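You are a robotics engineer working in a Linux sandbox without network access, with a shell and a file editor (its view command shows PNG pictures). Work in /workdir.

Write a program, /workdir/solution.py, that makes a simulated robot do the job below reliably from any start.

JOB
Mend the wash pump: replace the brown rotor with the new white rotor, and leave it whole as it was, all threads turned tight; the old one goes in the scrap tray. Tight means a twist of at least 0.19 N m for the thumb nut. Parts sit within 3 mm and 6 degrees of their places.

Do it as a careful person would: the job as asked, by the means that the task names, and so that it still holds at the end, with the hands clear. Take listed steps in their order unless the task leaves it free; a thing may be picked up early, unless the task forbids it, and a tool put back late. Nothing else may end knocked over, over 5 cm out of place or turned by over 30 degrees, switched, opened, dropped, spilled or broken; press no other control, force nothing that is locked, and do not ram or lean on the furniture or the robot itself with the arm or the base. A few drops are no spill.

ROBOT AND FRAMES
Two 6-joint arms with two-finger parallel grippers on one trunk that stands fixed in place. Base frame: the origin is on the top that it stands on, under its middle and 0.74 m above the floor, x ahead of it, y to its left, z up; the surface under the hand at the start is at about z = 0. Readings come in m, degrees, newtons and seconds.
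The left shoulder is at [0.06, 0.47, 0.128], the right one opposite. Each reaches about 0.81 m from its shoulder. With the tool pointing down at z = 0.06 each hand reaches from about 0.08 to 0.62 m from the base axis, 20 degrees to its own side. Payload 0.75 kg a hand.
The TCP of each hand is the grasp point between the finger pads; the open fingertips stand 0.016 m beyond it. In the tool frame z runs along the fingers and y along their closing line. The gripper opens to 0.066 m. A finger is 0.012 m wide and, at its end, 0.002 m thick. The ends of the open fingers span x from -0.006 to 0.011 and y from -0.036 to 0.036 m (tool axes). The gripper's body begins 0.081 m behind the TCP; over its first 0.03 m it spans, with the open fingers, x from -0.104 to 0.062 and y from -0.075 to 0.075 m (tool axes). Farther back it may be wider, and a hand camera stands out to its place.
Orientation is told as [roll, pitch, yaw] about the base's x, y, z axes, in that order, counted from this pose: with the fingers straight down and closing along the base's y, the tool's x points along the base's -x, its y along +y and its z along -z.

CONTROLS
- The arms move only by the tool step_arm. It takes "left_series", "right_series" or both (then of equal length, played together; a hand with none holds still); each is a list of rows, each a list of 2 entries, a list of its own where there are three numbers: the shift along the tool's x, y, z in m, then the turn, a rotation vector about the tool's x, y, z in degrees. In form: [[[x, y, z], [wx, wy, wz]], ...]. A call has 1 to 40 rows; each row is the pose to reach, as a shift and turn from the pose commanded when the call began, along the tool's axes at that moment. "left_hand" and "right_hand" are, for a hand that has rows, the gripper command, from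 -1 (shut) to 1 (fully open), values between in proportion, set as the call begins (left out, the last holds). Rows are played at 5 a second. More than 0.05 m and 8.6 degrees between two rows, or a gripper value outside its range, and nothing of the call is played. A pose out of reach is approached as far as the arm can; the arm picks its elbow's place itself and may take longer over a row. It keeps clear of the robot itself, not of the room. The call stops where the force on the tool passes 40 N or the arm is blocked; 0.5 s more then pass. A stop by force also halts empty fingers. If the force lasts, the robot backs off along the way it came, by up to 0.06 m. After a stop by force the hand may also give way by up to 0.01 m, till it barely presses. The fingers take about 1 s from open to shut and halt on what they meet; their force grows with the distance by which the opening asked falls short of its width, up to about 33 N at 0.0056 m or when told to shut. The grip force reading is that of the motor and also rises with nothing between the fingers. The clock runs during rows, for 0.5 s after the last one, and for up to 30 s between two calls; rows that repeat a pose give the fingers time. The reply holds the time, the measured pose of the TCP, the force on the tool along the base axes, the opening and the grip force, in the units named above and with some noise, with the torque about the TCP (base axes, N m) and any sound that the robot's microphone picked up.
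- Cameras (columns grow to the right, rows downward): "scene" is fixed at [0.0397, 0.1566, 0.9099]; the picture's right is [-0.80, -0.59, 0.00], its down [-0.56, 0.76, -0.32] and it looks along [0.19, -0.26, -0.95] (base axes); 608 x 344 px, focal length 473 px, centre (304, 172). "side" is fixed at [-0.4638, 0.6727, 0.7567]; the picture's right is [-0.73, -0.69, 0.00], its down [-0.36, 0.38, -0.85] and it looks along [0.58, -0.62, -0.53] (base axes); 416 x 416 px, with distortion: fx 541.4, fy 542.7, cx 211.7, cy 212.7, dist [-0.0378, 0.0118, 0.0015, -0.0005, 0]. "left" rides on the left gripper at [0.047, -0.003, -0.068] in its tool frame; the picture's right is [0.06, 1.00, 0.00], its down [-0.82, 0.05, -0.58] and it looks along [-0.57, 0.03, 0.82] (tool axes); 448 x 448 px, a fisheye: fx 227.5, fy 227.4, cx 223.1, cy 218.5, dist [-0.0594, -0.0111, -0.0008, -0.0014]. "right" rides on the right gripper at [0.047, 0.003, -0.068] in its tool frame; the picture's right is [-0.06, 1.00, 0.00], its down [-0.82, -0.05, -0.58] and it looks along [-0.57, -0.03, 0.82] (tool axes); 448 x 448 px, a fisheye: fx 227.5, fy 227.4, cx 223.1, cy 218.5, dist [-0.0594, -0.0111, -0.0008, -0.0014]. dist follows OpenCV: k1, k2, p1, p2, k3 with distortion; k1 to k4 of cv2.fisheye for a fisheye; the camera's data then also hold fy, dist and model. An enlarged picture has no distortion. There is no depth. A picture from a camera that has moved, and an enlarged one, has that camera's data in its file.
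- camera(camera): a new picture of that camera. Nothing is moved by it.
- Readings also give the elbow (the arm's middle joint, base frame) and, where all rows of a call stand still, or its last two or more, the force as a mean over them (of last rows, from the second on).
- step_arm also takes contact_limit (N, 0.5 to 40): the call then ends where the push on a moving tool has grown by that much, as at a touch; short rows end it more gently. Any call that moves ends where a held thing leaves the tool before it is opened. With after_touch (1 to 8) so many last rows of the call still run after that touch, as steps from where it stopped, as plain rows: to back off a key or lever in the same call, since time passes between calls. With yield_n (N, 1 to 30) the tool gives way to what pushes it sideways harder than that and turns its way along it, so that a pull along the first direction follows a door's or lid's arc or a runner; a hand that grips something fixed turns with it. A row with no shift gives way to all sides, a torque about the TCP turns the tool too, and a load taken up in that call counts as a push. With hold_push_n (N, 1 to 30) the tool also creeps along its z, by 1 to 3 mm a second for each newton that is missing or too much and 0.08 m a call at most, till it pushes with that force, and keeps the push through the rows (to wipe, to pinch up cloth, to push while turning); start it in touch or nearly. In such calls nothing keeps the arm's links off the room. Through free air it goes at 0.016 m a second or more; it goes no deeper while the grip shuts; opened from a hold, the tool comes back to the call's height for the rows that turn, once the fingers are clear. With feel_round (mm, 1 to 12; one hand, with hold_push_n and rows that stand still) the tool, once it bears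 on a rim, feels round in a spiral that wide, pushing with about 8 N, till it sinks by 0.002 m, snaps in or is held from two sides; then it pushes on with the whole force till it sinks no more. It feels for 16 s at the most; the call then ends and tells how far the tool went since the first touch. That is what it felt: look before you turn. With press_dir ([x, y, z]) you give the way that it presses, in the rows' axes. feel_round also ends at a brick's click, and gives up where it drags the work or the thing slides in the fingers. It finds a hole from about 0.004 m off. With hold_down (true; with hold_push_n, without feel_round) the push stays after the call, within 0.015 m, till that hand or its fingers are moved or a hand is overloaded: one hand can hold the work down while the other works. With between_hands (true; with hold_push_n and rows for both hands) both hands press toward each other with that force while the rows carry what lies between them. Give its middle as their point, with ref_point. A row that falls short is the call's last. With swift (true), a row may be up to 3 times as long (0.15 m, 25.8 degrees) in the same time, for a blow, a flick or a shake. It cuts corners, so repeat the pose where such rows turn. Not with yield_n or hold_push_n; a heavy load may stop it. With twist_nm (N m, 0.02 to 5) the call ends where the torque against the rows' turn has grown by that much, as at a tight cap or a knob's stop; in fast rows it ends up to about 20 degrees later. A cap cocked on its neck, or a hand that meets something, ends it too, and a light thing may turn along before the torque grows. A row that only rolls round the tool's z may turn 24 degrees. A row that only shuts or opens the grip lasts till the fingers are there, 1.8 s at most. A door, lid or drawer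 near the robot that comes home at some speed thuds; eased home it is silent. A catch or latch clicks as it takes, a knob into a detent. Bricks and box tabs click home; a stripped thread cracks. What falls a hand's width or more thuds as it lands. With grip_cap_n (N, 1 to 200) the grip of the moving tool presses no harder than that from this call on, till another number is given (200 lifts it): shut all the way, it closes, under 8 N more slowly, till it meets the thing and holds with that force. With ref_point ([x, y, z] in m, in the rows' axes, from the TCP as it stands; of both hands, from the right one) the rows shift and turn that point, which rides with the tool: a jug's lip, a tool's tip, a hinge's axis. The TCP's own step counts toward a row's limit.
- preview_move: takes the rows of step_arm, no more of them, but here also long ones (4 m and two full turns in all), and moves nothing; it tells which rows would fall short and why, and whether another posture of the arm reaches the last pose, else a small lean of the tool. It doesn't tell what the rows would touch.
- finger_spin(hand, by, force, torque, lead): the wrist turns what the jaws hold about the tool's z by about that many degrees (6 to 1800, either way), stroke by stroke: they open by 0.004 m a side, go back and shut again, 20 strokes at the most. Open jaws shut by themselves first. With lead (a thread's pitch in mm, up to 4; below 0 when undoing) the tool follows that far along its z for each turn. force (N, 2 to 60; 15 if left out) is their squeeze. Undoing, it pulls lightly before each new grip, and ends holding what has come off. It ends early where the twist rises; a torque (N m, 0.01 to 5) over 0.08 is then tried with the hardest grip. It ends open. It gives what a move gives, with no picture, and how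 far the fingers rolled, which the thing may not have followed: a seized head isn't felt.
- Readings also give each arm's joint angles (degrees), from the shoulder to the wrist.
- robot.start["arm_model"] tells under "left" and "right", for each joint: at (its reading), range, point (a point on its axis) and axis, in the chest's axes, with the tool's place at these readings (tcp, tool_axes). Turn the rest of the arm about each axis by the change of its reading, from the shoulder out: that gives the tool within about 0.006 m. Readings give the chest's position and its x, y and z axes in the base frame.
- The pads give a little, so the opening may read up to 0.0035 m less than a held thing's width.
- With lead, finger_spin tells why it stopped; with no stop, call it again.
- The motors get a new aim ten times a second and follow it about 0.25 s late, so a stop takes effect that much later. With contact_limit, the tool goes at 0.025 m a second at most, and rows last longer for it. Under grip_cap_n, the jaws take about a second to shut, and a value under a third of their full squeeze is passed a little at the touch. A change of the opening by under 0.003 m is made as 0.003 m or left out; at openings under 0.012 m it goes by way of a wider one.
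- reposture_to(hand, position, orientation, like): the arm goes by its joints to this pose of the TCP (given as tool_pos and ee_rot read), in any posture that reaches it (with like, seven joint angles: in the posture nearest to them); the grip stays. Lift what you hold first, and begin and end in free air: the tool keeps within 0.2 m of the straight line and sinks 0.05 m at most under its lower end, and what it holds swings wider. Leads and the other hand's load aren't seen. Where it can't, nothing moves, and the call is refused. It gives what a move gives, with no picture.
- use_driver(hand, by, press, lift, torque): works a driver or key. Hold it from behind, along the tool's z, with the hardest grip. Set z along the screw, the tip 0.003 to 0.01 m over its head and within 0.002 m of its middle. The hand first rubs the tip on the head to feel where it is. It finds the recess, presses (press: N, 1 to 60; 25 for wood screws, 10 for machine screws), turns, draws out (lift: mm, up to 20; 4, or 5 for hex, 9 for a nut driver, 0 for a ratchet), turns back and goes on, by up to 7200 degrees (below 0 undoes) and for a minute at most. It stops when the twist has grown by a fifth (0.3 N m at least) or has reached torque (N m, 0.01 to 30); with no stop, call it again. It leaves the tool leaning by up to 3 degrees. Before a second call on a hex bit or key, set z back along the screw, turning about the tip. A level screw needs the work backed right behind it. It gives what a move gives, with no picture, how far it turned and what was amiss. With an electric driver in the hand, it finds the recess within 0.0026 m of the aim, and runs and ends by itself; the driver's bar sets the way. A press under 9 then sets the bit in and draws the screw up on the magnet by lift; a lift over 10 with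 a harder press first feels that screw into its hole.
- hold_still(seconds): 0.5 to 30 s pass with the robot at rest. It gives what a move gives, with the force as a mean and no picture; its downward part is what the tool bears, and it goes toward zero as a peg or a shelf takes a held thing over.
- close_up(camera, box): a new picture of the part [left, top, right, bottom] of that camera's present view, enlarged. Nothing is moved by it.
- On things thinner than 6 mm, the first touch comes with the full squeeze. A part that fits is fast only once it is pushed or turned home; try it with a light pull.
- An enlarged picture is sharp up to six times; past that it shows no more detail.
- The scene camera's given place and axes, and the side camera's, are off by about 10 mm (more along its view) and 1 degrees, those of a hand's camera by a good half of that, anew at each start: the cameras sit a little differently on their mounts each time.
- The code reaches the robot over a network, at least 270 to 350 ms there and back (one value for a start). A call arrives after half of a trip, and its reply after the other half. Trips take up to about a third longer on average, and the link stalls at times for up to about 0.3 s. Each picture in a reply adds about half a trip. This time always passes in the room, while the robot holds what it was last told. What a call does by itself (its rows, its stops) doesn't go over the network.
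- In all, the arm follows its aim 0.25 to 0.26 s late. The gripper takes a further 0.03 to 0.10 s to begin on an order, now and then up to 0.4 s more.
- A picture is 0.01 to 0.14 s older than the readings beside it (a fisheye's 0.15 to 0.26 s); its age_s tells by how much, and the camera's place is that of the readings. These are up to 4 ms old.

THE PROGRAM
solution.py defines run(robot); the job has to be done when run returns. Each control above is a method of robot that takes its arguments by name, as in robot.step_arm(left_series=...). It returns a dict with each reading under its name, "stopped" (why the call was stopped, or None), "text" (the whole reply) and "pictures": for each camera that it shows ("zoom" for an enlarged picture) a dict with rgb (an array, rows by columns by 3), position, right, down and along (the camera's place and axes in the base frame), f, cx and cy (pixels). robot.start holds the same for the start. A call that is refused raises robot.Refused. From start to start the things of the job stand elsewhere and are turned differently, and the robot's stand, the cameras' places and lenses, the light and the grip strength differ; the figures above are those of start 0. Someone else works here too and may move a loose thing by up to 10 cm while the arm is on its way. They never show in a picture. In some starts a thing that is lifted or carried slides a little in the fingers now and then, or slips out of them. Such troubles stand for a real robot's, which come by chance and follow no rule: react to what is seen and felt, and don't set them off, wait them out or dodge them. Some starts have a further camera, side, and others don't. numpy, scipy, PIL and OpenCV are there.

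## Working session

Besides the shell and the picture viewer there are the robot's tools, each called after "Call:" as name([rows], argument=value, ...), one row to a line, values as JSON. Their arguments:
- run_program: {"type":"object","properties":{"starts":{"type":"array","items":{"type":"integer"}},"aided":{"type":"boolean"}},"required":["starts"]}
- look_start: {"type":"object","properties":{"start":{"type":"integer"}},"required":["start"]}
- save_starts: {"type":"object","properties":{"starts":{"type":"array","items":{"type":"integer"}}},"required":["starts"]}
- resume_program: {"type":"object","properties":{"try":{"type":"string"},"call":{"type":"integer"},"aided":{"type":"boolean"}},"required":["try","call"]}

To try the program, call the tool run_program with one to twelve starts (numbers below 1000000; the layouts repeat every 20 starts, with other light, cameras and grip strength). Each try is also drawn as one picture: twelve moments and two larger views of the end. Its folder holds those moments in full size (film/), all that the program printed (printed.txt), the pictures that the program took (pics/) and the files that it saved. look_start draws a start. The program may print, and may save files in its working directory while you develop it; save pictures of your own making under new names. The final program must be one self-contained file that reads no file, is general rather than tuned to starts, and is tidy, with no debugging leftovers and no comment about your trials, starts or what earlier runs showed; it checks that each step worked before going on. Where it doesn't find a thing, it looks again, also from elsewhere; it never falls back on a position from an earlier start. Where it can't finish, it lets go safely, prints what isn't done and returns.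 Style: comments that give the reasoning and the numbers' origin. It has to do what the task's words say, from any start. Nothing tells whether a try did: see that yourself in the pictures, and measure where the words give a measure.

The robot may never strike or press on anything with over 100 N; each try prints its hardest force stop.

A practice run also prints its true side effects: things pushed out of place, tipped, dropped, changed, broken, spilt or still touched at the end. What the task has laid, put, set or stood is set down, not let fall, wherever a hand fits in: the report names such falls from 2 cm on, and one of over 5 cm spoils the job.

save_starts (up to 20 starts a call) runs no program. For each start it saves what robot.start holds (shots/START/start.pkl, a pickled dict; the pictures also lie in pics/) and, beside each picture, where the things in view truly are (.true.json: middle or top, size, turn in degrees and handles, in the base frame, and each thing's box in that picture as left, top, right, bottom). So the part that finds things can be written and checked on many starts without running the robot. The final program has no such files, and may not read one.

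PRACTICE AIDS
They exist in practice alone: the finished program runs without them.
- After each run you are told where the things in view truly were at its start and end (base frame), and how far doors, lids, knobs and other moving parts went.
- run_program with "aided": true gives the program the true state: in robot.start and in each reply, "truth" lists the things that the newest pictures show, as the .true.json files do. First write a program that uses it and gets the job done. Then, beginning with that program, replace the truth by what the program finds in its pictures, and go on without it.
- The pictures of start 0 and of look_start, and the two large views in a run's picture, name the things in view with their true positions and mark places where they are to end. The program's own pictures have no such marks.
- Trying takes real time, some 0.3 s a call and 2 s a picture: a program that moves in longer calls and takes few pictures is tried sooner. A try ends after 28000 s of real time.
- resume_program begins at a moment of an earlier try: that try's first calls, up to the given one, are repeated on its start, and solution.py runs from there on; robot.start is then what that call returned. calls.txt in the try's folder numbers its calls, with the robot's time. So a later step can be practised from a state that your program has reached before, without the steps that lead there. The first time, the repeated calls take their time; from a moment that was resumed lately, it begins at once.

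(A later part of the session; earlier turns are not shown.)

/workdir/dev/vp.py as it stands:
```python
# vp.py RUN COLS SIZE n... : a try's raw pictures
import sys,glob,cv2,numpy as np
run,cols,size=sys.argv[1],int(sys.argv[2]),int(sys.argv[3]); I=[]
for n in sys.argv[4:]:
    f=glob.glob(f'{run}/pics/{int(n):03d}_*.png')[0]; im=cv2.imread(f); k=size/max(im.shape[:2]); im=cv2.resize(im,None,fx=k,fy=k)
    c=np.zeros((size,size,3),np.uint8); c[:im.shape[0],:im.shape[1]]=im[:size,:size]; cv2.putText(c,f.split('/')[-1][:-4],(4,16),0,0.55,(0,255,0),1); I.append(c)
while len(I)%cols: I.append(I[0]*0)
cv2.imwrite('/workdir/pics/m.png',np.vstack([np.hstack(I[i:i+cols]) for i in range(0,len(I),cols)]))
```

```bash
cd /workdir; python dev/vp.py runs/036_start117 4 380 416 421 422 424 425 428 431 432 437 445 446 451; cat src/70_mend.py
```

```text
# ---------------------------------------------------------------------------
# The job.
# ---------------------------------------------------------------------------

STROKE = 300.0    # of the wrist's 340 degrees
FAST = 23.0       # degrees a row; a roll may have 24
PITCH = 1.0       # the studs are M6
NUT_DOWN = 90.0   # the height of a nut's foot on the housing
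NUT_WAIST = 3.0   # on a stud the fingertips go this near a nut's foot: the pads are wider farther up
TIGHT = 0.3       # N m: the 0.19 asked for, and three times the noise of the reading


def opening(girth):
    """The opening for taking a part: 5 to spare on each side, which is more than the hand misses by."""
    return min(66.0, girth + 11)


class Repair(Crew):

    def __init__(self, robot):
        super().__init__(robot)
        self.nuts = [Nut("first thumb nut", STUDS[0]), Nut("second thumb nut", STUDS[1])]
        self.housing, self.ring = Housing("housing"), Ring("diffuser ring")
        self.old_rotor, self.new_rotor = Rotor("brown rotor", "tan"), Rotor("white rotor", "white", "black")
        self.bench.things += self.nuts + [self.housing, self.ring, self.old_rotor, self.new_rotor]
        self.tray = None
        self.failed_holds = []   # since the last grasp that worked
        self.layings = 0         # how often a fallen part has been put down on its side

    # --- finding parts ---

    def seat_of(self, part):
        return self.motor.pose @ pose((0, part.stud, part.seat))

    def on_pump(self, part):
        """Whether a part is over the 150 mm plate and higher than it could lie there."""
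        return np.abs(carry(inverse(self.plate.pose), part.middle)[:2]).max() < 70 and part.middle[2] > 45

    def on_stud(self, part):
        return isinstance(part, Nut) and part.stands and length((part.middle - self.seat_of(part)[:3, 3])[:2]) < 3

    def able(self, part):
        """The arms that can bring a part where it belongs; the left first, since it has the bare side of the bench.

        The right arm alone reaches the tray. A hand can point straight down up to 545 from
        its shoulder, and a rotor may be held aslant, which adds 100.
        """
        seat, reach = self.seat_of(part)[:3, 3], 645 if isinstance(part, Rotor) else 545
        arms = [arm for arm in (self.left, self.right) if length((seat - arm.shoulder)[:2]) < reach]
        return [self.right] if part is self.old_rotor else arms or [self.nearer_arm(seat)]

    def arm_for(self, part, place):
        """The nearer arm, unless only the other is able and gets there without stretching or reaching past the mast."""
        able, nearer = self.able(part), self.nearer_arm(place)
        if length((place - self.plate.pose[:3, 3])[:2]) < 60:
            return able[0]
        past_mast = distances(self.mast.pose[None, :3, 3], [(*able[0].shoulder[:2], *place[:2], 80, -99, 99)])[0] < 0
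        return nearer if nearer in able or past_mast or length((place - able[0].shoulder)[:2]) > 560 else able[0]

    def recheck(self, arm, part):
        """Whether a part is still about where it was; if so it is measured anew."""
        if self.on_pump(part):
            self.see_pump(arm)
        tilt = 1 if part.stands else 4
        return self.sight(arm, part, [4, 4, 3, tilt, tilt, 4], depths=(0, -5, 5))

    def spots(self, picture, part):
        """Where a part's colour shows, except on its twin and on tall things that have it too; next to those, last."""
        eye, feet = picture.pose[:3, 3], [self.left.foot, self.right.foot]
        spots = spots_like(picture, part, self.bench.tops(self.tall))
        others = self.bench.known(self.tall) + ([] if part is self.housing else feet)
        for twin in self.bench.known([part]):
            if type(twin) is type(part):
                spots = spots[np.linalg.norm((spots - twin.middle)[:, :2], axis=1) > 1.3 * part.radius]
        spots = spots[~self.bench.hides(spots, eye, others, 0)]
        behind = eye + (spots - eye) * (eye[2] - 1) / (eye[2] - spots[:, 2:])   # where their rays meet the bench
        return spots[np.argsort(self.bench.hides(behind, eye, others, 0), kind="stable")]

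    def judge(self, arm, picture, part, guesses):
        """Fit guesses and give each a worth: edges that match, less those that do not, weighed by the colour inside."""
        colours, fits = part.colours(picture), []
        for guess in guesses:
            on_end = abs(guess[2, 2]) > 0.999
            fit = self.fit(arm, picture, part, guess, [6, 6, 4] + ([1, 1, 10] if on_end else [8, 8, 8]), 30)
            inside, seen = picture.read(colours, carry(fit.pose, part.skin(-3)))
            fit.colour = (inside * seen).sum() / max(1, seen.sum())
            fit.worth = fit.count * (2 - 1 / max(fit.share * (1 + fit.colour) / 2, 0.01)) * (1.15 if on_end else 1)
            fits.append(fit)
        return fits

    def candidates(self, arm, picture, part, guesses):
        """The few best fits that differ. If none is good, the part may lean on something, so it is tipped further."""
        fits = self.judge(arm, picture, part, guesses)
        best = max(fits, key=lambda fit: fit.count)
        if 0.3 < best.share < 0.75:
            fits += self.judge(arm, picture, part, part.tipped(best.pose, part.heart, (20, 40)))
        fits = [fit for fit in fits if fit.share > 0.4 and fit.count >= 20 and fit.colour > 0.15]
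        fits.sort(key=lambda fit: -fit.worth)
        return [fits[k] for k in part.distinct([fit.pose for fit in fits], 4)]

    def identify(self, arm, part, place, guesses=None):
        """Whether the part lies near a place, as seen from two sides; if so its pose is noted."""
        self.look_at(arm, place, 160)
        if guesses:
            self.see_pump(arm)
        else:
            spots = self.spots(arm.picture(), part)
            misses = np.linalg.norm((spots - place)[:, :2], axis=1)
            if not (misses < 45).any():
                return False
            place = spots[np.argmin(misses)]
        picture = arm.picture(box_about(place, part.span + 22))
        guesses = guesses or likely_poses(picture, part, place, np.unique([0, place[2] - part.heart]))
        firsts = self.candidates(arm, picture, part, guesses)
        if not firsts:
            return False
        place = carry(firsts[0].pose, part.heart * UP)
        self.look_at(arm, place, 160, 75, 80)
        seconds = self.judge(arm, arm.picture(box_about(place, part.span + 22)), part, [fit.pose for fit in firsts])
        first, second = max(zip(firsts, seconds), key=lambda pair: pair[0].worth + pair[1].worth)
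        if first.worth + second.worth < 0 or second.count < 20:
            return False
        part.pose = second.pose
        return True

    def search(self, part):
        """Ever more poses at which a part seems to be: as last seen, in its seat, near where it was lost, anywhere."""
        if part.pose is not None:
            if part.stands:
                yield
            part.lose()
        tried = []
        if part.lost_at is not None:
            arm, seat = self.use(self.arm_for(part, part.lost_at)), self.seat_of(part)
            in_seat = [raised(seat, up) for up in np.arange(0, part.entry + 5, 8)]
            in_seat += part.tipped(raised(seat, part.entry - 5), 0, [22])   # cocked where it first meets its guides
            over_seat = length((part.lost_at - seat[:3, 3])[:2]) < 40
            if over_seat and self.identify(arm, part, carry(seat, part.heart * UP), in_seat):
                yield
                part.pose = None
            self.overlook(self.use(arm), part.lost_at)
        for picture in self.wide_pictures():
            spots = [spot for spot in self.spots(picture, part) if all(length((spot - old)[:2]) > 20 for old in tried)]
            for spot in [spot for spot in spots if length(self.arm_for(part, spot).shoulder - spot) < 680][:3]:
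                tried.append(spot)
                if self.identify(self.use(self.arm_for(part, spot)), part, spot):
                    yield
                    part.pose = None

    def find(self, part):
        """Bring an arm over a part and measure where it is now. Gives that arm."""
        for _ in self.search(part):
            arm = self.use(self.arm_for(part, part.middle))
            self.look_at(arm, part.top)
            if self.recheck(arm, part) or not part.stands:   # a fallen part has just been seen from two sides
                if not self.on_pump(part):
                    self.survey(arm)
                return arm
        raise Trouble(f"the {part.name} is nowhere to be seen")

    # --- picking up and setting down ---

    def clearance(self, tool, part):
        """How far a hand has to rise for its fingertips to be well over a part."""
        return part.top[2] - carry(tool, (0, 0, TIP))[2] + 16

    def poses_for(self, arm, goal, hold, exact=False, wound=0.0):
        """The tool's poses that bring a part to a goal; unless exact, at any spin of the part."""
        if exact:
            return [goal @ hold]
        natural = arm.outward(goal[:3, 3]) + wound - arm.wound(goal @ hold)
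        return [goal @ upright((0, 0, 0), natural + spin) @ hold for spin in SPINS]

    def untried(self, tool):
        """A hold that has just failed would fail again, and so would one much like it."""
        return all(length(gap(tool, failed)) > 14 for failed in self.failed_holds)

    def plan_hold(self, arm, part, goal):
        """How to take a part that stands, so that the hand has room both where it is and where it has to go."""
        best, most = None, -ROOM
        width, lift = opening(part.girth), part.entry + 35
        natural = arm.outward(part.middle) - yaw_of(part.pose)
        spins = [0, 180, 30, -30, 150, -150, 90, -90] if part is self.housing else [natural + spin for spin in SPINS]
        for lean in LEANS:
            for spin in spins:
                hold = part.hold(lean, spin)
                room = self.choose(arm, filter(self.untried, [part.level @ hold]), width, [part], lift)[1]
                if goal is not None and room > most:
                    arrivals = self.poses_for(arm, goal, hold, part.symmetry)
                    room = min(room, self.choose(arm, arrivals, width, [part], lift)[1])
                if room > most + 0.5:
                    best, most = part.level @ hold, room
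                if most >= ROOM:
                    return best
        return self.plan_hold(arm, part, None) if best is None and goal is not None else best

    def plan_righting(self, arm, part):
        """How to take a fallen part, and its width there.

        The hand slants toward the part's top, so that slanting the other way stands it up. That turns
        it by a right angle at most, so a part on its head is first laid on its side. One that is hemmed
        in is taken wherever the fingers fit, to be put down in the open.
        """
        def tools(leans, point, girth, endwise):
            for lean, spin in product([lean for lean in leans if not endwise or abs(lean) == 90], SPINS):
                hold = part.hold(lean, level + spin + 180 * (lean > 0), point, endwise)
                if tilt_of(part.pose @ hold) > 180 - SLANT:
                    short = max(0.0, 2.5 - lowest_tip(part.pose @ hold, opening(girth)))
                    tool = raised(part.pose @ hold, short)
                    closes = distances(carry(hold, hand_points(girth + 3)), part.solids).min() > 0   # on that alone
                    if short < 6 and closes and self.untried(tool) and arm.reaches(tool @ pose((0, 0, -90))):
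                        yield tool

        halfway = tilt_of(part.pose) / 2
        leans = sorted(range(-178, 179, 4), key=lambda lean: (max(abs(lean), 38), abs(abs(lean) - halfway)))
        good, poor = [lean for lean in leans if abs(lean) < 100], [lean for lean in leans if abs(lean) > 100]
        level = np.degrees(np.arctan2(part.pose[2, 1], part.pose[2, 0]))   # the spin for a level closing line
        best, most = (None, None), -ROOM
        for leans, (point, girth, endwise) in product((good, poor), [(None, part.girth, False)] + part.spare_grips):
            tool, room = self.choose(arm, tools(leans, point, girth, endwise), opening(girth), lift=60, enough=2)
            if room > most:
                best, most = (tool, girth), room
            if most > 0.5:
                break
        return best

    def straddle(self, arm, part, tool, girth, aslant=False):
        """Bring the open fingers round a part, with a last look on the way in case it has been moved."""
        back = tool[:3, 2] / tool[2, 2] if aslant or not part.stands else UP   # a fallen part may overhang its waist
        over = shifted(tool, self.clearance(tool, part) * back)
        arm.fingers(opening(girth))
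        self.travel(arm, over)
        arm.settle(over, 2.5, 4)
        before = part.middle
        if not self.recheck(arm, part):
            raise Trouble(f"the {part.name} is no longer where it was")
        tool = shifted(tool, part.middle - before)
        arm.glide(tool)
        arm.settle(tool)

    def grasp(self, arm, part, girth):
        arm.fingers(0)
        if not girth - 5 < arm.width < girth + 1.7:   # the pads give by up to 3.5
            raise Trouble(f"the fingers have not closed on the {part.name}")
        arm.held, arm.held_width, part.grip = part, arm.width, inverse(arm.tool) @ part.pose

    def lift(self, arm, part):
        """Draw a part straight up till it is free of its guides, and see how it sits in the fingers."""
        start = arm.tool
        for height in (12, part.entry + 22) if self.on_pump(part) else (25,):
            arm.glide(raised(start, height))
            if arm.tool[2, 3] < start[2, 3] + max(2, height - 17):   # a stretched arm trails by over a centimetre
                arm.glide(start)
                self.release(arm, part)
                raise Trouble(f"the {part.name} does not come free")
        self.feel(arm)

    def feel(self, arm):
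        """Measure how the held part sits in the fingers, where it may have slid or swung."""
        part = arm.held
        seen = (self.sight(arm, part, [2, 2, 4, 3, 3, 2], 40, (0, 6, 12))
                or self.sight(arm, part, [4, 4, 6, 12, 12, 6], 70, (0, 8, 16)))
        if seen:
            part.grip = inverse(arm.tool) @ part.pose
        return seen

    def release(self, arm, part):
        """Let go, and rise till the fingers are clear of the part."""
        arm.held = None
        arm.fingers(opening(max(part.girth, arm.width)))
        arm.glide(raised(arm.tool, self.clearance(arm.tool, part) + 2), 30)

    def set_down(self, arm, tool):
        """Lower the held part to where the tool's pose puts it on a flat top, and let go."""
        def bottom(tool):
            return carry(tool @ part.grip, part.skin())[:, 2].min()

        part = arm.held
        goal, floor = tool @ part.grip, bottom(tool)
        self.travel(arm, raised(tool, 35))
        self.feel(arm)
< truncated lines 284-335 >
...art that stays too high has met a rim.
        stages = [(part.entry - 8.5, 4.0)] + [(-2.5, 4.5)] * (part.entry > 10)
        self.travel(arm, raised(tool, part.entry + 32))
        for _ in range(5):
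            arm.settle(raised(tool, part.entry + 32), 3, 4)
            if not self.feel(arm):
                return False
            self.see_pump(arm)
            goal = self.seat_of(part) @ upright((0, 0, 0), spin)
            tool = goal @ inverse(part.grip)
            if self.room(arm, tool, opening(part.girth), loaded=False) < -ROOM:
                return False
            arm.glide(raised(tool, part.entry + 5))
            arm.settle(raised(tool, part.entry + 3), 0.35, 1.5, part.grip[:3, 3])
            for height, allowed in stages:
                arm.glide(raised(tool, height), 10)
                arm.shake_to(raised(tool, height))
                self.feel(arm)
                if part.pose[2, 3] > goal[2, 3] + height + allowed:
                    break
            else:
                return True
            arm.glide(raised(tool, part.entry + 32))
        print(f"the {part.name} does not go in; taking it anew")
        return False

    def see_tray(self):
        for picture in self.wide_pictures():
            self.tray = find_tray(picture)
            if self.tray is not None:
                return True
        raise Trouble("the scrap tray is nowhere to be seen")

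    def scrap(self, arm):
        """Stand the held part in the middle of the tray. Tells whether that can be done as it is held."""
        self.see_tray()
        self.use(arm)
        tool, room = self.choose(arm, self.poses_for(arm, upright(self.tray), inverse(arm.held.grip)), lift=60)
        if room > -ROOM:
            self.set_down(arm, tool)
        return room > -ROOM

    # --- the nuts ---

    def at_nut(self, nut, yaw):
        return pointing_down(nut.pose[:3, 3] + (NUT_WAIST + TIP) * UP, yaw)

    def straddle_nut(self, arm, nut, way):
        """Bring the open fingers round a nut on its stud, ready for a stroke: way is 1 to undo, -1 to do up."""
        self.straddle(arm, nut, self.at_nut(nut, arm.outward(nut.middle) - way * STROKE / 2), nut.girth)

    def stroke(self, arm, nut, way, pace, **options):
        """Turn the nut as far as the wrist goes and look how high it is. Tells whether a twist ended the stroke."""
        by = arm.outward(nut.middle) + way * STROKE / 2 - arm.wound(arm.tool)
        by = way * np.clip(way * by, 1, 36 * pace)
        stopped = arm.roll(by, pace, 0, PITCH * by / 360, **options)
        if abs(arm.width - nut.girth + 0.8) > 2.5 or not self.sight(arm, nut, [1, 1, 2, 0.3, 0.3, 1], 0):
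            raise Trouble(f"the fingers have lost the {nut.name}")
        if way < 0 and not stopped:
            arm.drag.append(arm.reading("torque")[2])
        return stopped

    def swing_back(self, arm, nut, way):
        """Let go and turn back for the next stroke; the joints' friction lets the hand creep, so centre it anew."""
        yaw = arm.outward(nut.middle) - way * STROKE / 2
        arm.roll(yaw - arm.wound(arm.tool), FAST, opening(nut.girth))
        miss = gap(self.at_nut(nut, yaw), arm.tool)
        if length(miss[:2]) > 1.5 or abs(miss[2]) > 2.5:
            arm.settle(self.at_nut(nut, yaw), 1.0, 2.2)

    def unscrew(self, arm, nut):
        """Turn a nut up till it is off its thread, with a stroke to spare, and keep hold of it."""
        at_top = nut.pose[2, 3] > nut.seat - 2
        self.straddle_nut(arm, nut, -1 if at_top else 1)
        if at_top:   # on the start of its thread, a nut will not turn backward till it has been turned on
            self.stroke(arm, nut, -1, FAST)
        spare = 0
        for count in range(14):
            stiff = count == 0 or nut.pose[2, 3] < NUT_DOWN + 0.8
            self.stroke(arm, nut, 1, 10 if stiff else FAST)
            spare += nut.pose[2, 3] > nut.seat - 0.8
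            if spare > 2:
                return self.grasp(arm, nut, nut.girth)
            self.swing_back(arm, nut, 1)
        raise Trouble(f"the {nut.name} does not come undone")

    def tighten(self, arm, nut):
        """The last few degrees. Tells whether the twist, less the wrist's friction, has reached TIGHT.

        A nut that stands fast rolls out of the fingers unless it lies in the middle of the pads.
        """
        arm.fingers(opening(nut.girth))
        yaw = max(arm.wound(arm.tool), arm.outward(nut.middle) - STROKE / 2 + 90)
        arm.settle(self.at_nut(nut, yaw) @ pose((-PAD_MIDDLE, 0, 0)))
        arm.fingers(0)
        if arm.roll(-45, 3, twist_nm=0.7 * TIGHT):
            for _ in range(8):
                arm.roll(-3, 1.5)   # the twist grows by 0.012 N m a degree
                nut.twist = arm.reading("torque")[2] - np.median(arm.drag or [0.1])
                if nut.twist >= TIGHT:
                    return True
        return False

    def screw_down(self, arm, nut):
        """Turn a nut down its stud, slowly near the end, where a late stop would tear the fingers off it."""
        arm.held = None
        for _ in range(18):
            low = nut.pose[2, 3] < NUT_DOWN + 1.8
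            stopped = self.stroke(arm, nut, -1, 8 if low else FAST, twist_nm=0.07 if low else 0.15)
            if stopped and low and self.tighten(arm, nut):
                return self.release(arm, nut)
            self.swing_back(arm, nut, -1)
        raise Trouble(f"the {nut.name} does not come tight")

    # --- the steps ---

    def back_off(self, arm):
        """After trouble: give up a part that is gone, and get the hand up into free air."""
        if arm.has_lost:
            arm.held.lose()
            arm.held = None
        if not arm.held:
            arm.fingers(min(66, max(arm.width + 11, 36)))
        if arm.tool[2, 3] < 170:
            arm.glide(raised(arm.tool, 40), 30)

    def persist(self, attempt, troubled=False):
        """Repeat an attempt till it tells that its aim is reached, or till one trouble keeps coming back."""
        troubles = []
        for _ in range(25):
            try:
                if troubled and self.working:
                    self.back_off(self.working)
                troubled = False
                if attempt():
                    return
            except TROUBLES as trouble:
                troubled = True
                troubles.append(str(trouble))
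                if troubles.count(str(trouble)) > 2 and not isinstance(trouble, Slip):
                    raise
                print(f"{trouble}; trying again")
        raise Trouble("attempt after attempt has failed")

    def plan_slide(self, arm, part):
        """How to pinch a part however it lies: the tool's pose, the width there, and the way to draw it.

        The hand slants in from the open side and goes back 40 that way. The pads are 10 wide, so
        they may stop a little short of the part's middle.
        """
        best, most, skin = None, -ROOM, carry(part.pose, part.skin())
        for short, lean, spin in product((0, 3, 6), (40, 30, 20, -40, -20), SPINS):
            axes = turn([0, 0, arm.outward(part.middle) + spin]) @ turn([0, lean, 0]) @ FINGERS_DOWN
            girth, out = np.ptp(skin @ axes[:, 1]), -unit(axes[:, 2] * (1, 1, 0))
            if girth > 58:   # the fingers could not open round it, nor let go
                continue
            tool, way = pose(part.middle + short * out, axes) @ pose((-PAD_MIDDLE, 0, 3 - TIP)), 40 * out + UP
            tool, width = raised(tool, max(0.0, 2.5 - lowest_tip(tool, opening(girth)))), opening(girth)
            stations = [tool, tool @ pose((0, 0, -45)), shifted(tool, way), raised(shifted(tool, way), 35)]
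            load = carry(inverse(tool), skin + ROOM * UP)   # the bench under it is not in its way
            rooms = [self.bench.room(arm, stations[2], width, [part], load)]
            room = min(rooms + [self.room(arm, station, width) for station in stations]) - short
            if room > most + 0.5 and self.untried(tool) and all(arm.reaches(station, width) for station in stations):
                best, most = (tool, girth, way), room
            if most >= ROOM:
                break
        return best

    def slide(self, arm, part, tool, girth, way):
        """Slide a part that lies against something into the open, where it has to be looked at anew."""
        self.failed_holds.append(tool)
        self.straddle(arm, part, tool, girth, aslant=True)
        arm.fingers(0)
        arm.glide(shifted(arm.tool, way))
        part.pose = shifted(part.pose, way)
        self.release(arm, part)
        self.look_at(arm, part.middle, 200)
        part.lose()

    def neighbour(self, part, spared):
        """The nearest part that may be in the way of a hand that reaches for another."""
        def distance(other):
            return length((other.middle - part.middle)[:2]) - other.span

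        others = [other for other in self.bench.known(spared) if isinstance(other, Part) and not self.on_pump(other)]
        if min(map(distance, others), default=np.inf) > 80:
            raise Trouble(f"there is no room to take the {part.name}")
        return min(others, key=distance)

    def take(self, arm, part, goal=None, spared=()):
        """Pick up a part. If it is hemmed in, slide it clear or pick up its neighbour instead."""
        if self.on_stud(part):
            self.unscrew(arm, part)
        else:
            tool = self.plan_hold(arm, part, goal) if part.stands else None
            tool, girth = self.plan_righting(arm, part) if tool is None else (tool, part.girth)
            if tool is None and (plan := self.plan_slide(arm, part)):
                return self.slide(arm, part, *plan)
            if tool is None:
                spared = [*spared, part, self.old_rotor]
                other = self.neighbour(part, spared)
                return self.take(self.find(other), other, spared=spared)
            self.failed_holds.append(tool)
            self.straddle(arm, part, tool, girth)
            self.grasp(arm, part, girth)
            self.failed_holds.clear()
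        self.lift(arm, part)

    def move_part(self, part, done, put=None, goal=None):
        """One attempt to bring a part somewhere. Tells whether it was there already.

        A part that is held askew, by the wrong arm or only to make room is put down on the bench.
        """
        if not self.working.held:
            arm = self.find(part)
            if done(part):
                return True
            self.take(self.use(arm), part, goal)
        arm = self.working
        well_held = arm.held is part and arm in self.able(part) and part.lean < 40 and abs(arm.width - part.girth) < 5
        if arm.held and not (put and well_held and put(arm)):
            self.park(arm)
        return False

    def take_off(self, part):
        return self.move_part(part, lambda part: part.stands and part.pose[2, 3] < 5)

    def in_tray(self, part):
        if self.on_pump(part):
            return False
        self.overlook(self.working, part.middle)
        self.see_tray()
        return length((part.middle - self.tray)[:2]) < 55   # half the tray's width

    def throw_away(self, part):
        return self.move_part(part, self.in_tray, self.scrap, upright(self.tray))

    def seated(self, part):
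        """Whether a part is in its place, with a margin on the 3 mm and 6 degrees that are asked for."""
        off = six_of(inverse(self.seat_of(part)) @ part.pose)
        spun = part.symmetry and (off[5] + part.symmetry / 2) % part.symmetry - part.symmetry / 2
        return length(off[:2]) < 2 and off[2] < 2.5 and tilt_of(part.pose) < 3 and abs(spun) < 5.5

    def put_in(self, part):
        def put(arm):
            if self.seat(arm):
                self.release(arm, part)
            return not arm.held

        return self.move_part(part, self.seated, put, self.seat_of(part))

    def screw_on(self, nut):
        def put(arm):
            if nut.lean > 6 or not self.seat(arm, STROKE / 2):   # the wrist has to turn about the stud
                return False
            self.screw_down(arm, nut)
            return True

        if self.move_part(nut, self.on_stud, put, self.seat_of(nut)):
            self.straddle_nut(self.working, nut, -1)
            self.screw_down(self.working, nut)
        return nut.twist >= TIGHT

    def check_tight(self, nut):
        """The second nut draws the housing down further, which can slacken the first."""
        arm = self.find(nut)
        self.straddle(arm, nut, self.at_nut(nut, arm.outward(nut.middle)) @ pose((-PAD_MIDDLE, 0, 0)), nut.girth)
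        tight = self.tighten(arm, nut)
        self.release(arm, nut)
        return tight

    def prepare(self):
        """Find the pump. Its parts are expected in their seats, and each is looked at before it is touched."""
        self.set_up()
        for part in (self.housing, self.ring, self.old_rotor):
            part.pose = self.seat_of(part)
        for nut in self.nuts:
            nut.pose = raised(self.seat_of(nut), NUT_DOWN - nut.seat)
        return True

    def find_room(self):
        arm = self.use(self.left)
        self.look_at(arm, self.parking(arm), 330, 0)
        self.see_plate(arm)
        return self.survey(arm)

    def leave(self):
        """Put down what may still be held, and take the hand away."""
        arm = self.working
        if arm and arm.held:
            self.park(arm)
        if arm:
            self.travel(arm, self.rest_pose(arm))
        return True

    def steps(self):
        """The job in the leaflet's order: what is to be done, and an attempt at it."""
        def each(words, action, *parts):
            return [(words.format(part.name), partial(action, part)) for part in parts]

        return [("find the pump", self.prepare),
                *each("find the {}", self.find, self.new_rotor),
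                ("find the scrap tray", self.see_tray),
                ("find bare bench for the parts", self.find_room),
                *each("take off the {}", self.take_off, *self.nuts, self.housing, self.ring),
                *each("put the {} in the scrap tray", self.throw_away, self.old_rotor),
                *each("put in the {}", self.put_in, self.new_rotor, self.ring, self.housing),
                *each("screw on the {}", self.screw_on, *self.nuts),
                *each("check that the {} is still tight", self.check_tight, self.nuts[0]),
                ("take the hands away", self.leave)]


def run(robot):
    repair = Repair(robot)
    steps = repair.steps()
    try:
        while steps:
            repair.persist(steps[0][1])
            steps.pop(0)
    except TROUBLES as trouble:
        print(f"Stopped, since {trouble}. Not done: {', '.join(name for name, _ in steps)}.")
        with suppress(*TROUBLES):
            repair.persist(repair.leave, troubled=True)
    else:
        print("The pump is mended; twist on the nuts:", " and ".join(f"{nut.twist:.2f} N m" for nut in repair.nuts))
```

View /workdir/pics/m.png

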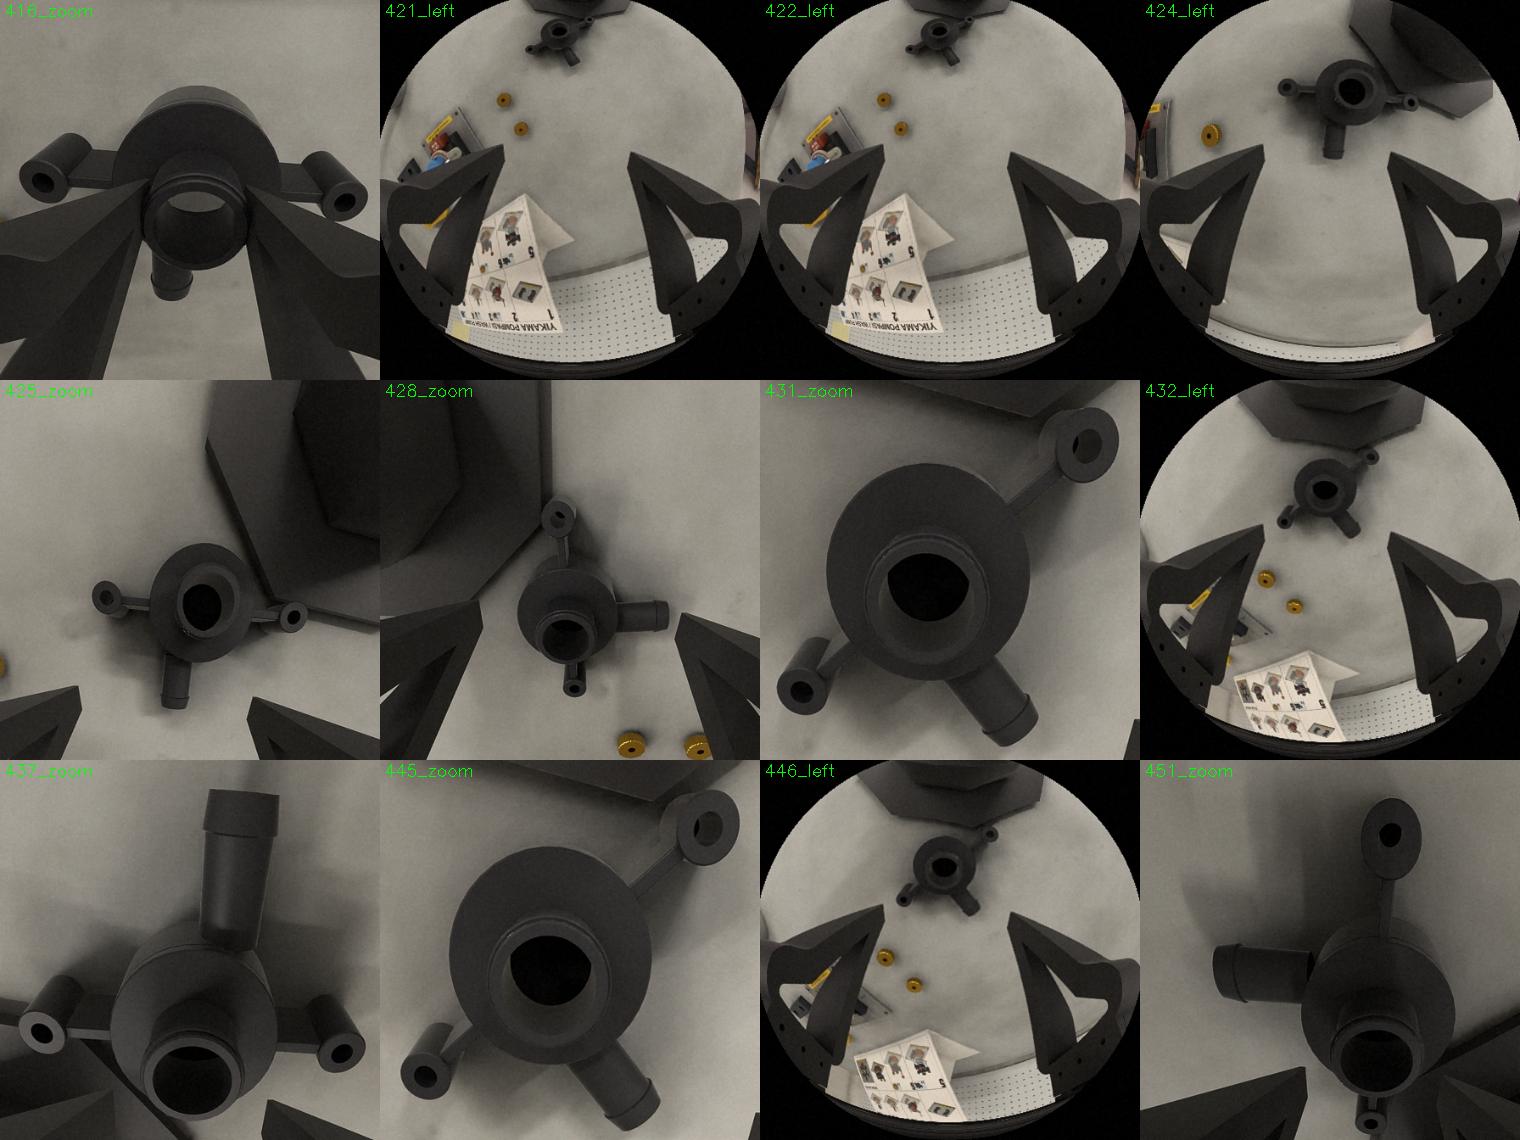

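```bash
cd /workdir; cat src/40_arm.py
```

```text
# ---------------------------------------------------------------------------
# The arms.
# ---------------------------------------------------------------------------

class Trouble(Exception):
    """A step has not worked."""


class Slip(Trouble):
    """A part has left the fingers. That comes by chance, so it is no reason to give up."""


TROUBLES = (Trouble, ValueError, cv2.error)   # a fit that breaks down on an odd picture is worth another try too


class Link:
    """The robot's calls, with the newest readings kept."""

    def __init__(self, robot):
        self.robot, self.readings = robot, robot.start

    def call(self, name, **arguments):
        try:
            reply = getattr(self.robot, name)(**arguments)
        except self.robot.Refused as refusal:
            raise Trouble(f"the robot has refused a call: {refusal}") from None
        if "left_tool_pos" in reply:
            self.readings = reply
        return reply


class Chain:
    """The arm as its motors report it. The third of the seven joints is a dummy."""

    JOINTS = [0, 1, 3, 4, 5, 6]

    def __init__(self, start, side):
        model, chest = start["arm_model"][side], 1000 * np.array(start["chest position"])
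        self.at = np.array(model["at"])[self.JOINTS]
        self.range = np.array(model["range"])[self.JOINTS]
        self.points = 1000 * np.array(model["point"])[self.JOINTS] + chest
        self.axes = unit(np.array(model["axis"])[self.JOINTS])
        self.home = pose(1000 * np.array(model["tcp"]) + chest, turn(turn_vector(np.array(model["tool_axes"]).T)))

    def solve(self, angles):
        """The tool's pose, and its shift and turn per degree of each joint."""
        link, points, axes = np.eye(4), [], []
        for point, axis, angle in zip(self.points, self.axes, angles - self.at):
            points.append(carry(link, point))
            axes.append(link[:3, :3] @ axis)
            spin = turn(axis * angle)
            link = link @ pose(point - spin @ point, spin)
        tool = link @ self.home
        return tool, np.vstack([np.radians(np.cross(axes, tool[:3, 3] - np.array(points))).T, np.array(axes).T])

    def angles_for(self, target, angles, tool_at=None):
        """Joint angles near the given ones that bring the tool to target, and the miss that is left."""
        for _ in range(30):
            tool, slopes = self.solve(angles)
            miss = gap(target, tool_at(angles) if tool_at else tool)
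            if length(miss) < 0.003:
                break
            step = np.linalg.solve(slopes.T @ slopes + 0.002 * np.eye(6), slopes.T @ miss)
            angles = np.clip(angles + step * min(1, 25 / np.abs(step).max()), *self.range.T)
        return angles, length(miss)


# How far each joint's command can change before friction lets it move (degrees).
DEAD_BAND = np.array([0.45, 0.8, -0.85, 0.25, 0.35, 0.4])
# A shake that dies away from twice the dead band leaves each joint in its middle.
WIGGLE = np.linspace(2.0, 0.55, 22) * (-1) ** np.arange(22)

# What is not known of an arm at first, one standard deviation: six joint offsets,
# the sag at shoulder and elbow, where it stands, how its camera sits about the
# fingertips, and a last trim that holds only near the newest picture.
DOUBTS = np.array([2.5, 0.6, 0.6, 3, 2, 2.5, 0.4, 0.3, 25, 25, 1.5,
                   0.3, 0.3, 0.4, 0.4, 0.4, 0.15, 0.5, 0.5, 0.5, 0.12, 0.12, 0.12])
TRIM = slice(17, 23)


class Arm:
    """One arm. Its poses are true ones, in the frame that the pump's plate fixes.

    The motors' readings are off by millimetres and degrees, but smoothly so. A
    Kalman filter learns the errors from each picture of the plate, and between
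    pictures the corrected readings are good to a few tenths of a millimetre.
    """

    def __init__(self, link, side):
        self.link, self.side = link, side
        self.chain = Chain(link.robot.start, side)
        first = link.robot.start["pictures"][side]
        self.grey = bench_grey(first["rgb"])
        self.lens = Picture(first, self.grey)
        self.told_mount = inverse(self.reported()) @ self.lens.told
        self.finger_mount = self.told_mount
        self.errors, self.covariance = np.zeros(len(DOUBTS)), np.diag(DOUBTS ** 2)
        self.aim = self.reported()   # the commanded pose, from which rows are counted
        self.droop = np.zeros(6)     # what to add to the joints' command so that they arrive
        self.drag = []               # the wrist's torque readings after turning freely: its own friction
        self.held, self.held_width = None, 0.0
        self.learnt = False
        self.foot = Foot("foot", pose(self.shoulder * (1, 1, 0)))

    # --- readings ---

    def reading(self, name):
        return self.link.readings[f"{self.side}_{name}"]

    def reported(self):
        axes = Rotation.from_euler("xyz", self.reading("ee_rot"), degrees=True).as_matrix()
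        return pose(1000 * np.array(self.reading("tool_pos")), axes @ FINGERS_DOWN)

    def angles(self, reported=None):
        rounded = np.array(self.reading("joint angles"))[Chain.JOINTS]
        return self.chain.angles_for(self.reported() if reported is None else reported, rounded)[0]

    @property
    def width(self):
        return 1000 * self.reading("width")

    @property
    def has_lost(self):
        """Whether the fingers have shut farther than a part that only turns in them would let them."""
        return self.held is not None and self.width < self.held_width - 7

    @property
    def tool(self):
        return self.tool_at(self.angles())

    @property
    def shoulder(self):
        return self.chain.points[1] + self.errors[8:11]

    # --- the true arm ---

    def tool_at(self, angles, errors=None):
        """The tool's true pose at joint readings."""
        errors = self.errors if errors is None else errors
        levers = self.chain.solve(angles)[1][2, 1:3] / 6   # about 1 at the usual reach
        tool = self.chain.solve(angles + errors[:6] + np.r_[0, errors[6:8] * levers, 0, 0, 0])[0]
        return bridged(shifted(tool, errors[8:11]), errors[TRIM])

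    def mount(self, errors=None):
        """The camera's pose in the tool's frame."""
        errors = self.errors if errors is None else errors
        return pose((0, 0, TIP)) @ nudge(errors[11:17]) @ pose((0, 0, -TIP)) @ self.finger_mount

    def outward(self, place):
        """The bearing of a place from the shoulder: at that yaw the wrist is in the middle of its range."""
        return np.degrees(np.arctan2(place[1] - self.shoulder[1], place[0] - self.shoulder[0]))

    def wound(self, tool):
        """A tool's yaw, counted so that it never jumps within the wrist's range."""
        middle = self.outward(tool[:3, 3])
        return (yaw_of(swing(tool[:3, 2], -UP) @ tool[:3, :3]) - middle + 180) % 360 - 180 + middle

    def angles_for(self, target):
        """Joint angles for a true pose."""
        swung = self.outward(target[:3, 3]) - self.outward(self.chain.home[:3, 3])
        seed = self.chain.at.copy()
        seed[0] += swung / self.chain.axes[0, 2]
        seed[5] += (self.wound(target) - yaw_of(self.chain.home) - swung) / np.sign(self.chain.axes[5, 2])
        angles, miss = self.chain.angles_for(target, seed, self.tool_at)
        if miss > 0.1:
            raise Trouble(f"a place is out of the {self.side} arm's reach")
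        return angles

    def leeway(self, command, width):
        """How far the hand is from being stopped at the arm's foot; the robot judges that by the joints' command."""
        local = hand_points(width)
        points = carry(self.chain.solve(command)[0], local) - self.chain.points[1] * (1, 1, 0)
        return (distances(points, Foot.solids) - hand_margins(local)).min() - 3

    def reaches(self, target, width=0.0):
        """Whether a pose can be taken with elbow and wrist well bent and every joint off its stops.

        By the arm's model the wrist lies 200 behind the TCP and gets 606 from the shoulder at most.
        Nearer than 200, the hand meets the arm's own base.
        """
        wrist = length(carry(target, (0, 0, -200)) - self.shoulder)
        if not 200 < wrist < 592 or abs(self.wound(target) - self.outward(target[:3, 3])) > 158:
            return False
        try:
            angles = self.angles_for(target)
        except Trouble:
            return False
        off_stops = angles[4] > 15 and np.abs(angles[:, None] - self.chain.range).min() > 6
        return off_stops and self.leeway(angles + self.droop, width) > 0

    def learn(self, picture, plate, fit):
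        """Update the errors from a fit of the plate, whose pose is known."""
        self.errors[TRIM] = 0
        self.covariance[TRIM, :] = self.covariance[:, TRIM] = 0
        self.covariance[TRIM, TRIM] = np.diag(DOUBTS[TRIM] ** 2)

        def miss(errors):
            camera = self.tool_at(picture.angles, errors) @ self.mount(errors)
            return six_of(inverse(fit.view) @ inverse(camera) @ plate.pose)

        noise = 2 * fit.covariance + np.diag([0.05, 0.05, 0.1, 0.03, 0.03, 0.03]) ** 2
        errors = self.errors
        for _ in range(3):
            now = miss(errors)
            slopes = np.stack([(miss(errors + 0.01 * e) - now) / 0.01 for e in np.eye(len(errors))], 1)
            gain = self.covariance @ slopes.T @ np.linalg.inv(slopes @ self.covariance @ slopes.T + noise)
            errors = self.errors - gain @ (now + slopes @ (self.errors - errors))
        self.errors, self.covariance = errors, self.covariance - gain @ slopes @ self.covariance
        self.learnt = True

    # --- the hand's camera ---

    def picture(self, points=None):
        """The whole fisheye view, or an enlargement that just holds the points."""
        if points is None:
            data = self.link.call("camera", camera=self.side)["pictures"][self.side]
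            self.grey = bench_grey(data["rgb"])
        else:
            box = self.box_for(carry(inverse(self.tool @ self.mount()), points))
            data = self.link.call("close_up", camera=self.side, box=box)["pictures"]["zoom"]
        picture = Picture(data, self.grey)
        picture.angles = self.angles(picture.told @ inverse(self.told_mount))
        picture.pose, picture.hand = self.tool_at(picture.angles) @ self.mount(), (self.mount(), self.width)
        return picture

    def box_for(self, points):
        """The fisheye box whose undistorted enlargement spans points in the camera's frame."""
        flat = np.clip(points[:, :2] / np.maximum(points[:, 2:], 1), -1.45, 1.45)
        middle, half = (flat.max(0) + flat.min(0)) / 2, max(np.ptp(flat, axis=0).max() / 2, 0.16)
        wanted = np.clip([middle - half, middle + half], -1.45, 1.45)
        box = self.lens.pixels(np.c_[wanted, [1, 1]])
        for _ in range(15):
            rim = np.stack(np.meshgrid(*np.linspace(*box, 5).T), -1).reshape(-1, 2)
            rays = self.lens.rays(rim)
            flat = rays[:, :2] / rays[:, 2:]
            spanned = np.array([flat.min(0), flat.max(0)])
            box += 0.5 * self.lens.focal * (np.arctan(wanted) - np.arctan(spanned))
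        box[1] = np.maximum(box[1], box[0] + 20)
        return [int(v) for v in np.clip(np.rint(box), 0, self.lens.size).ravel()]

    # --- moves ---

    def send(self, rows, **options):
        """Play rows of shift and turn, 5 a second. Tells why the call was stopped, if it was."""
        series = [[(row[:3] / 1000).tolist(), row[3:].tolist()] for row in rows]
        reply = self.link.call("step_arm", **{f"{self.side}_series": series}, **options)
        self.aim = self.aim @ nudge(rows[-1])
        if reply["stopped"]:
            self.aim = self.reported()
        elif "out of reach" in reply["text"]:   # then the robot's command has stayed behind as well
            self.aim = self.chain.solve(self.angles() + self.droop)[0]
        if self.held:
            self.held.pose = self.tool @ self.held.grip
        return reply["stopped"]

    def play(self, commands):
        """Send commanded poses as rows. Any stop is a trouble."""
        stopped = self.send([six_of(inverse(self.aim) @ command) for command in commands])
        if self.has_lost:
            raise Slip(f"the {self.held.name} has slipped out of the fingers")
        if stopped:
            raise Trouble(f"the {self.side} arm was stopped: {stopped}")

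    def between(self, start, end, share):
        """A pose on the straight way; yaw and lean are blended apart, so that the wrist stays in its range."""
        leans = np.array([turn_vector(swing(-UP, tool[:3, 2])) for tool in (start, end)])
        weights = np.array([1 - share, share])
        level = pointing_down(weights @ [start[:3, 3], end[:3, 3]], weights @ [self.wound(start), self.wound(end)])
        return bridged(level, np.r_[0, 0, 0, weights @ leans])

    def move(self, *targets, speed=130.0, spin=38.0):
        """Go through true poses in straight lines, to within the friction's few millimetres.

        The speeds are per second, and keep a row well under its limits of 50 mm and 8.6 degrees.
        """
        commands, last = [], self.aim
        for target in targets:
            end = self.chain.solve(self.angles_for(target) + self.droop)[0]
            tenths = [self.between(last, end, share) for share in np.linspace(0, 1, 11)]
            steps = map(gap, tenths[1:], tenths)
            seconds = 10 * max(max(length(step[:3]) / speed, length(step[3:]) / spin) for step in steps)
            count = int(5 * seconds) + 1
            commands += [self.between(last, end, share) for share in np.arange(1, count + 1) / count] + [end]
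            last = end
        for first in range(0, len(commands), 20):   # 20 rows turn by less than half a turn
            self.play(commands[first:first + 20])
        if length(gap(last, self.reported())[:3]) > 40:
            raise Trouble(f"the {self.side} arm has not got where it was sent")

    def band(self, *commands):
        """The joints' dead band, as far as there is leeway for a shake: twice the band is 6.5 at the fingertips."""
        return DEAD_BAND * np.clip(min(self.leeway(command, self.width) for command in commands) / 6.5, 0, 1)

    def shake_to(self, target):
        """Go to a near pose with a dying shake, which undoes the joints' friction. Tells what each joint lacks."""
        angles = self.angles_for(target)
        start = self.chain.angles_for(self.aim, self.angles())[0]
        end = angles + self.droop
        shares, band = np.minimum(1, np.arange(1, len(WIGGLE) + 2) / 8), self.band(start, end)
        commands = [self.chain.solve(start + share * (end - start) + shake * band)[0]
                    for share, shake in zip(shares, np.r_[WIGGLE, 0])]
        self.play(commands)
        if length(gap(commands[-1], self.aim)) > 0.1:
            raise Trouble(f"the robot has kept its {self.side} hand from a place")
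        return angles - self.angles()

    def glide(self, target, speed=20.0):
        """A short straight move with the friction made up for: good to about a millimetre sideways."""
        angles = self.angles_for(target)
        start, end = self.chain.angles_for(self.aim, self.angles())[0], angles + self.droop
        way = length(self.chain.solve(end)[0][:3, 3] - self.aim[:3, 3])
        count, band = int(np.clip(2 * np.ceil(2.5 * way / speed), 4, 38)), self.band(start, end)
        lead = 0.45 * np.abs(band) * np.clip((end - start) / 0.15, -1, 1)
        path = [start + (end - start) * (k + 1) / count + lead + 0.7 * (-1) ** k * band for k in range(count)]
        self.play([self.chain.solve(joints)[0] for joints in path + [end]])

    def settle(self, target, within=0.8, height=2.0, point=(0, 0, TIP)):
        """Bring a point of the tool to its place in free air, learning the droop on the way."""
        if length(gap(target, self.tool)) > 15:
            self.move(target)
        for attempt in range(7):
            self.droop += (0.7 if attempt == 0 else 0.45) * self.shake_to(target)
            miss = carry(target, point) - carry(self.tool, point)
            if length(miss[:2]) < within * (1 + 0.1 * attempt) and abs(miss[2]) < height * (1 + 0.1 * attempt):
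                break

    def jaws(self, width):
        """The argument that sets the opening; 0 shuts the fingers on what they meet, with about 33 N."""
        return {f"{self.side}_hand": float(np.clip(width / 33 - 1, -1, 1))}

    def fingers(self, width):
        """Set the opening and give the fingers their second. The gripper makes no change of under 3."""
        if width == 0 or abs(width - self.width) > 3:
            self.send(np.zeros((6, 6)), **self.jaws(width))

    def roll(self, by, pace, width=None, rise=0.0, **options):
        """Turn the wrist alone, counterclockwise from above, by pace degrees a row; first set the fingers if asked."""
        shares = np.linspace(0, 1, int(np.ceil(abs(by) / pace)) + 1)[1:]
        if width is not None:
            shares, options = np.r_[np.zeros(4), shares], {**options, **self.jaws(width)}
        return self.send([share * np.array([0, 0, -rise, 0, 0, -by]) for share in shares], **options)
```

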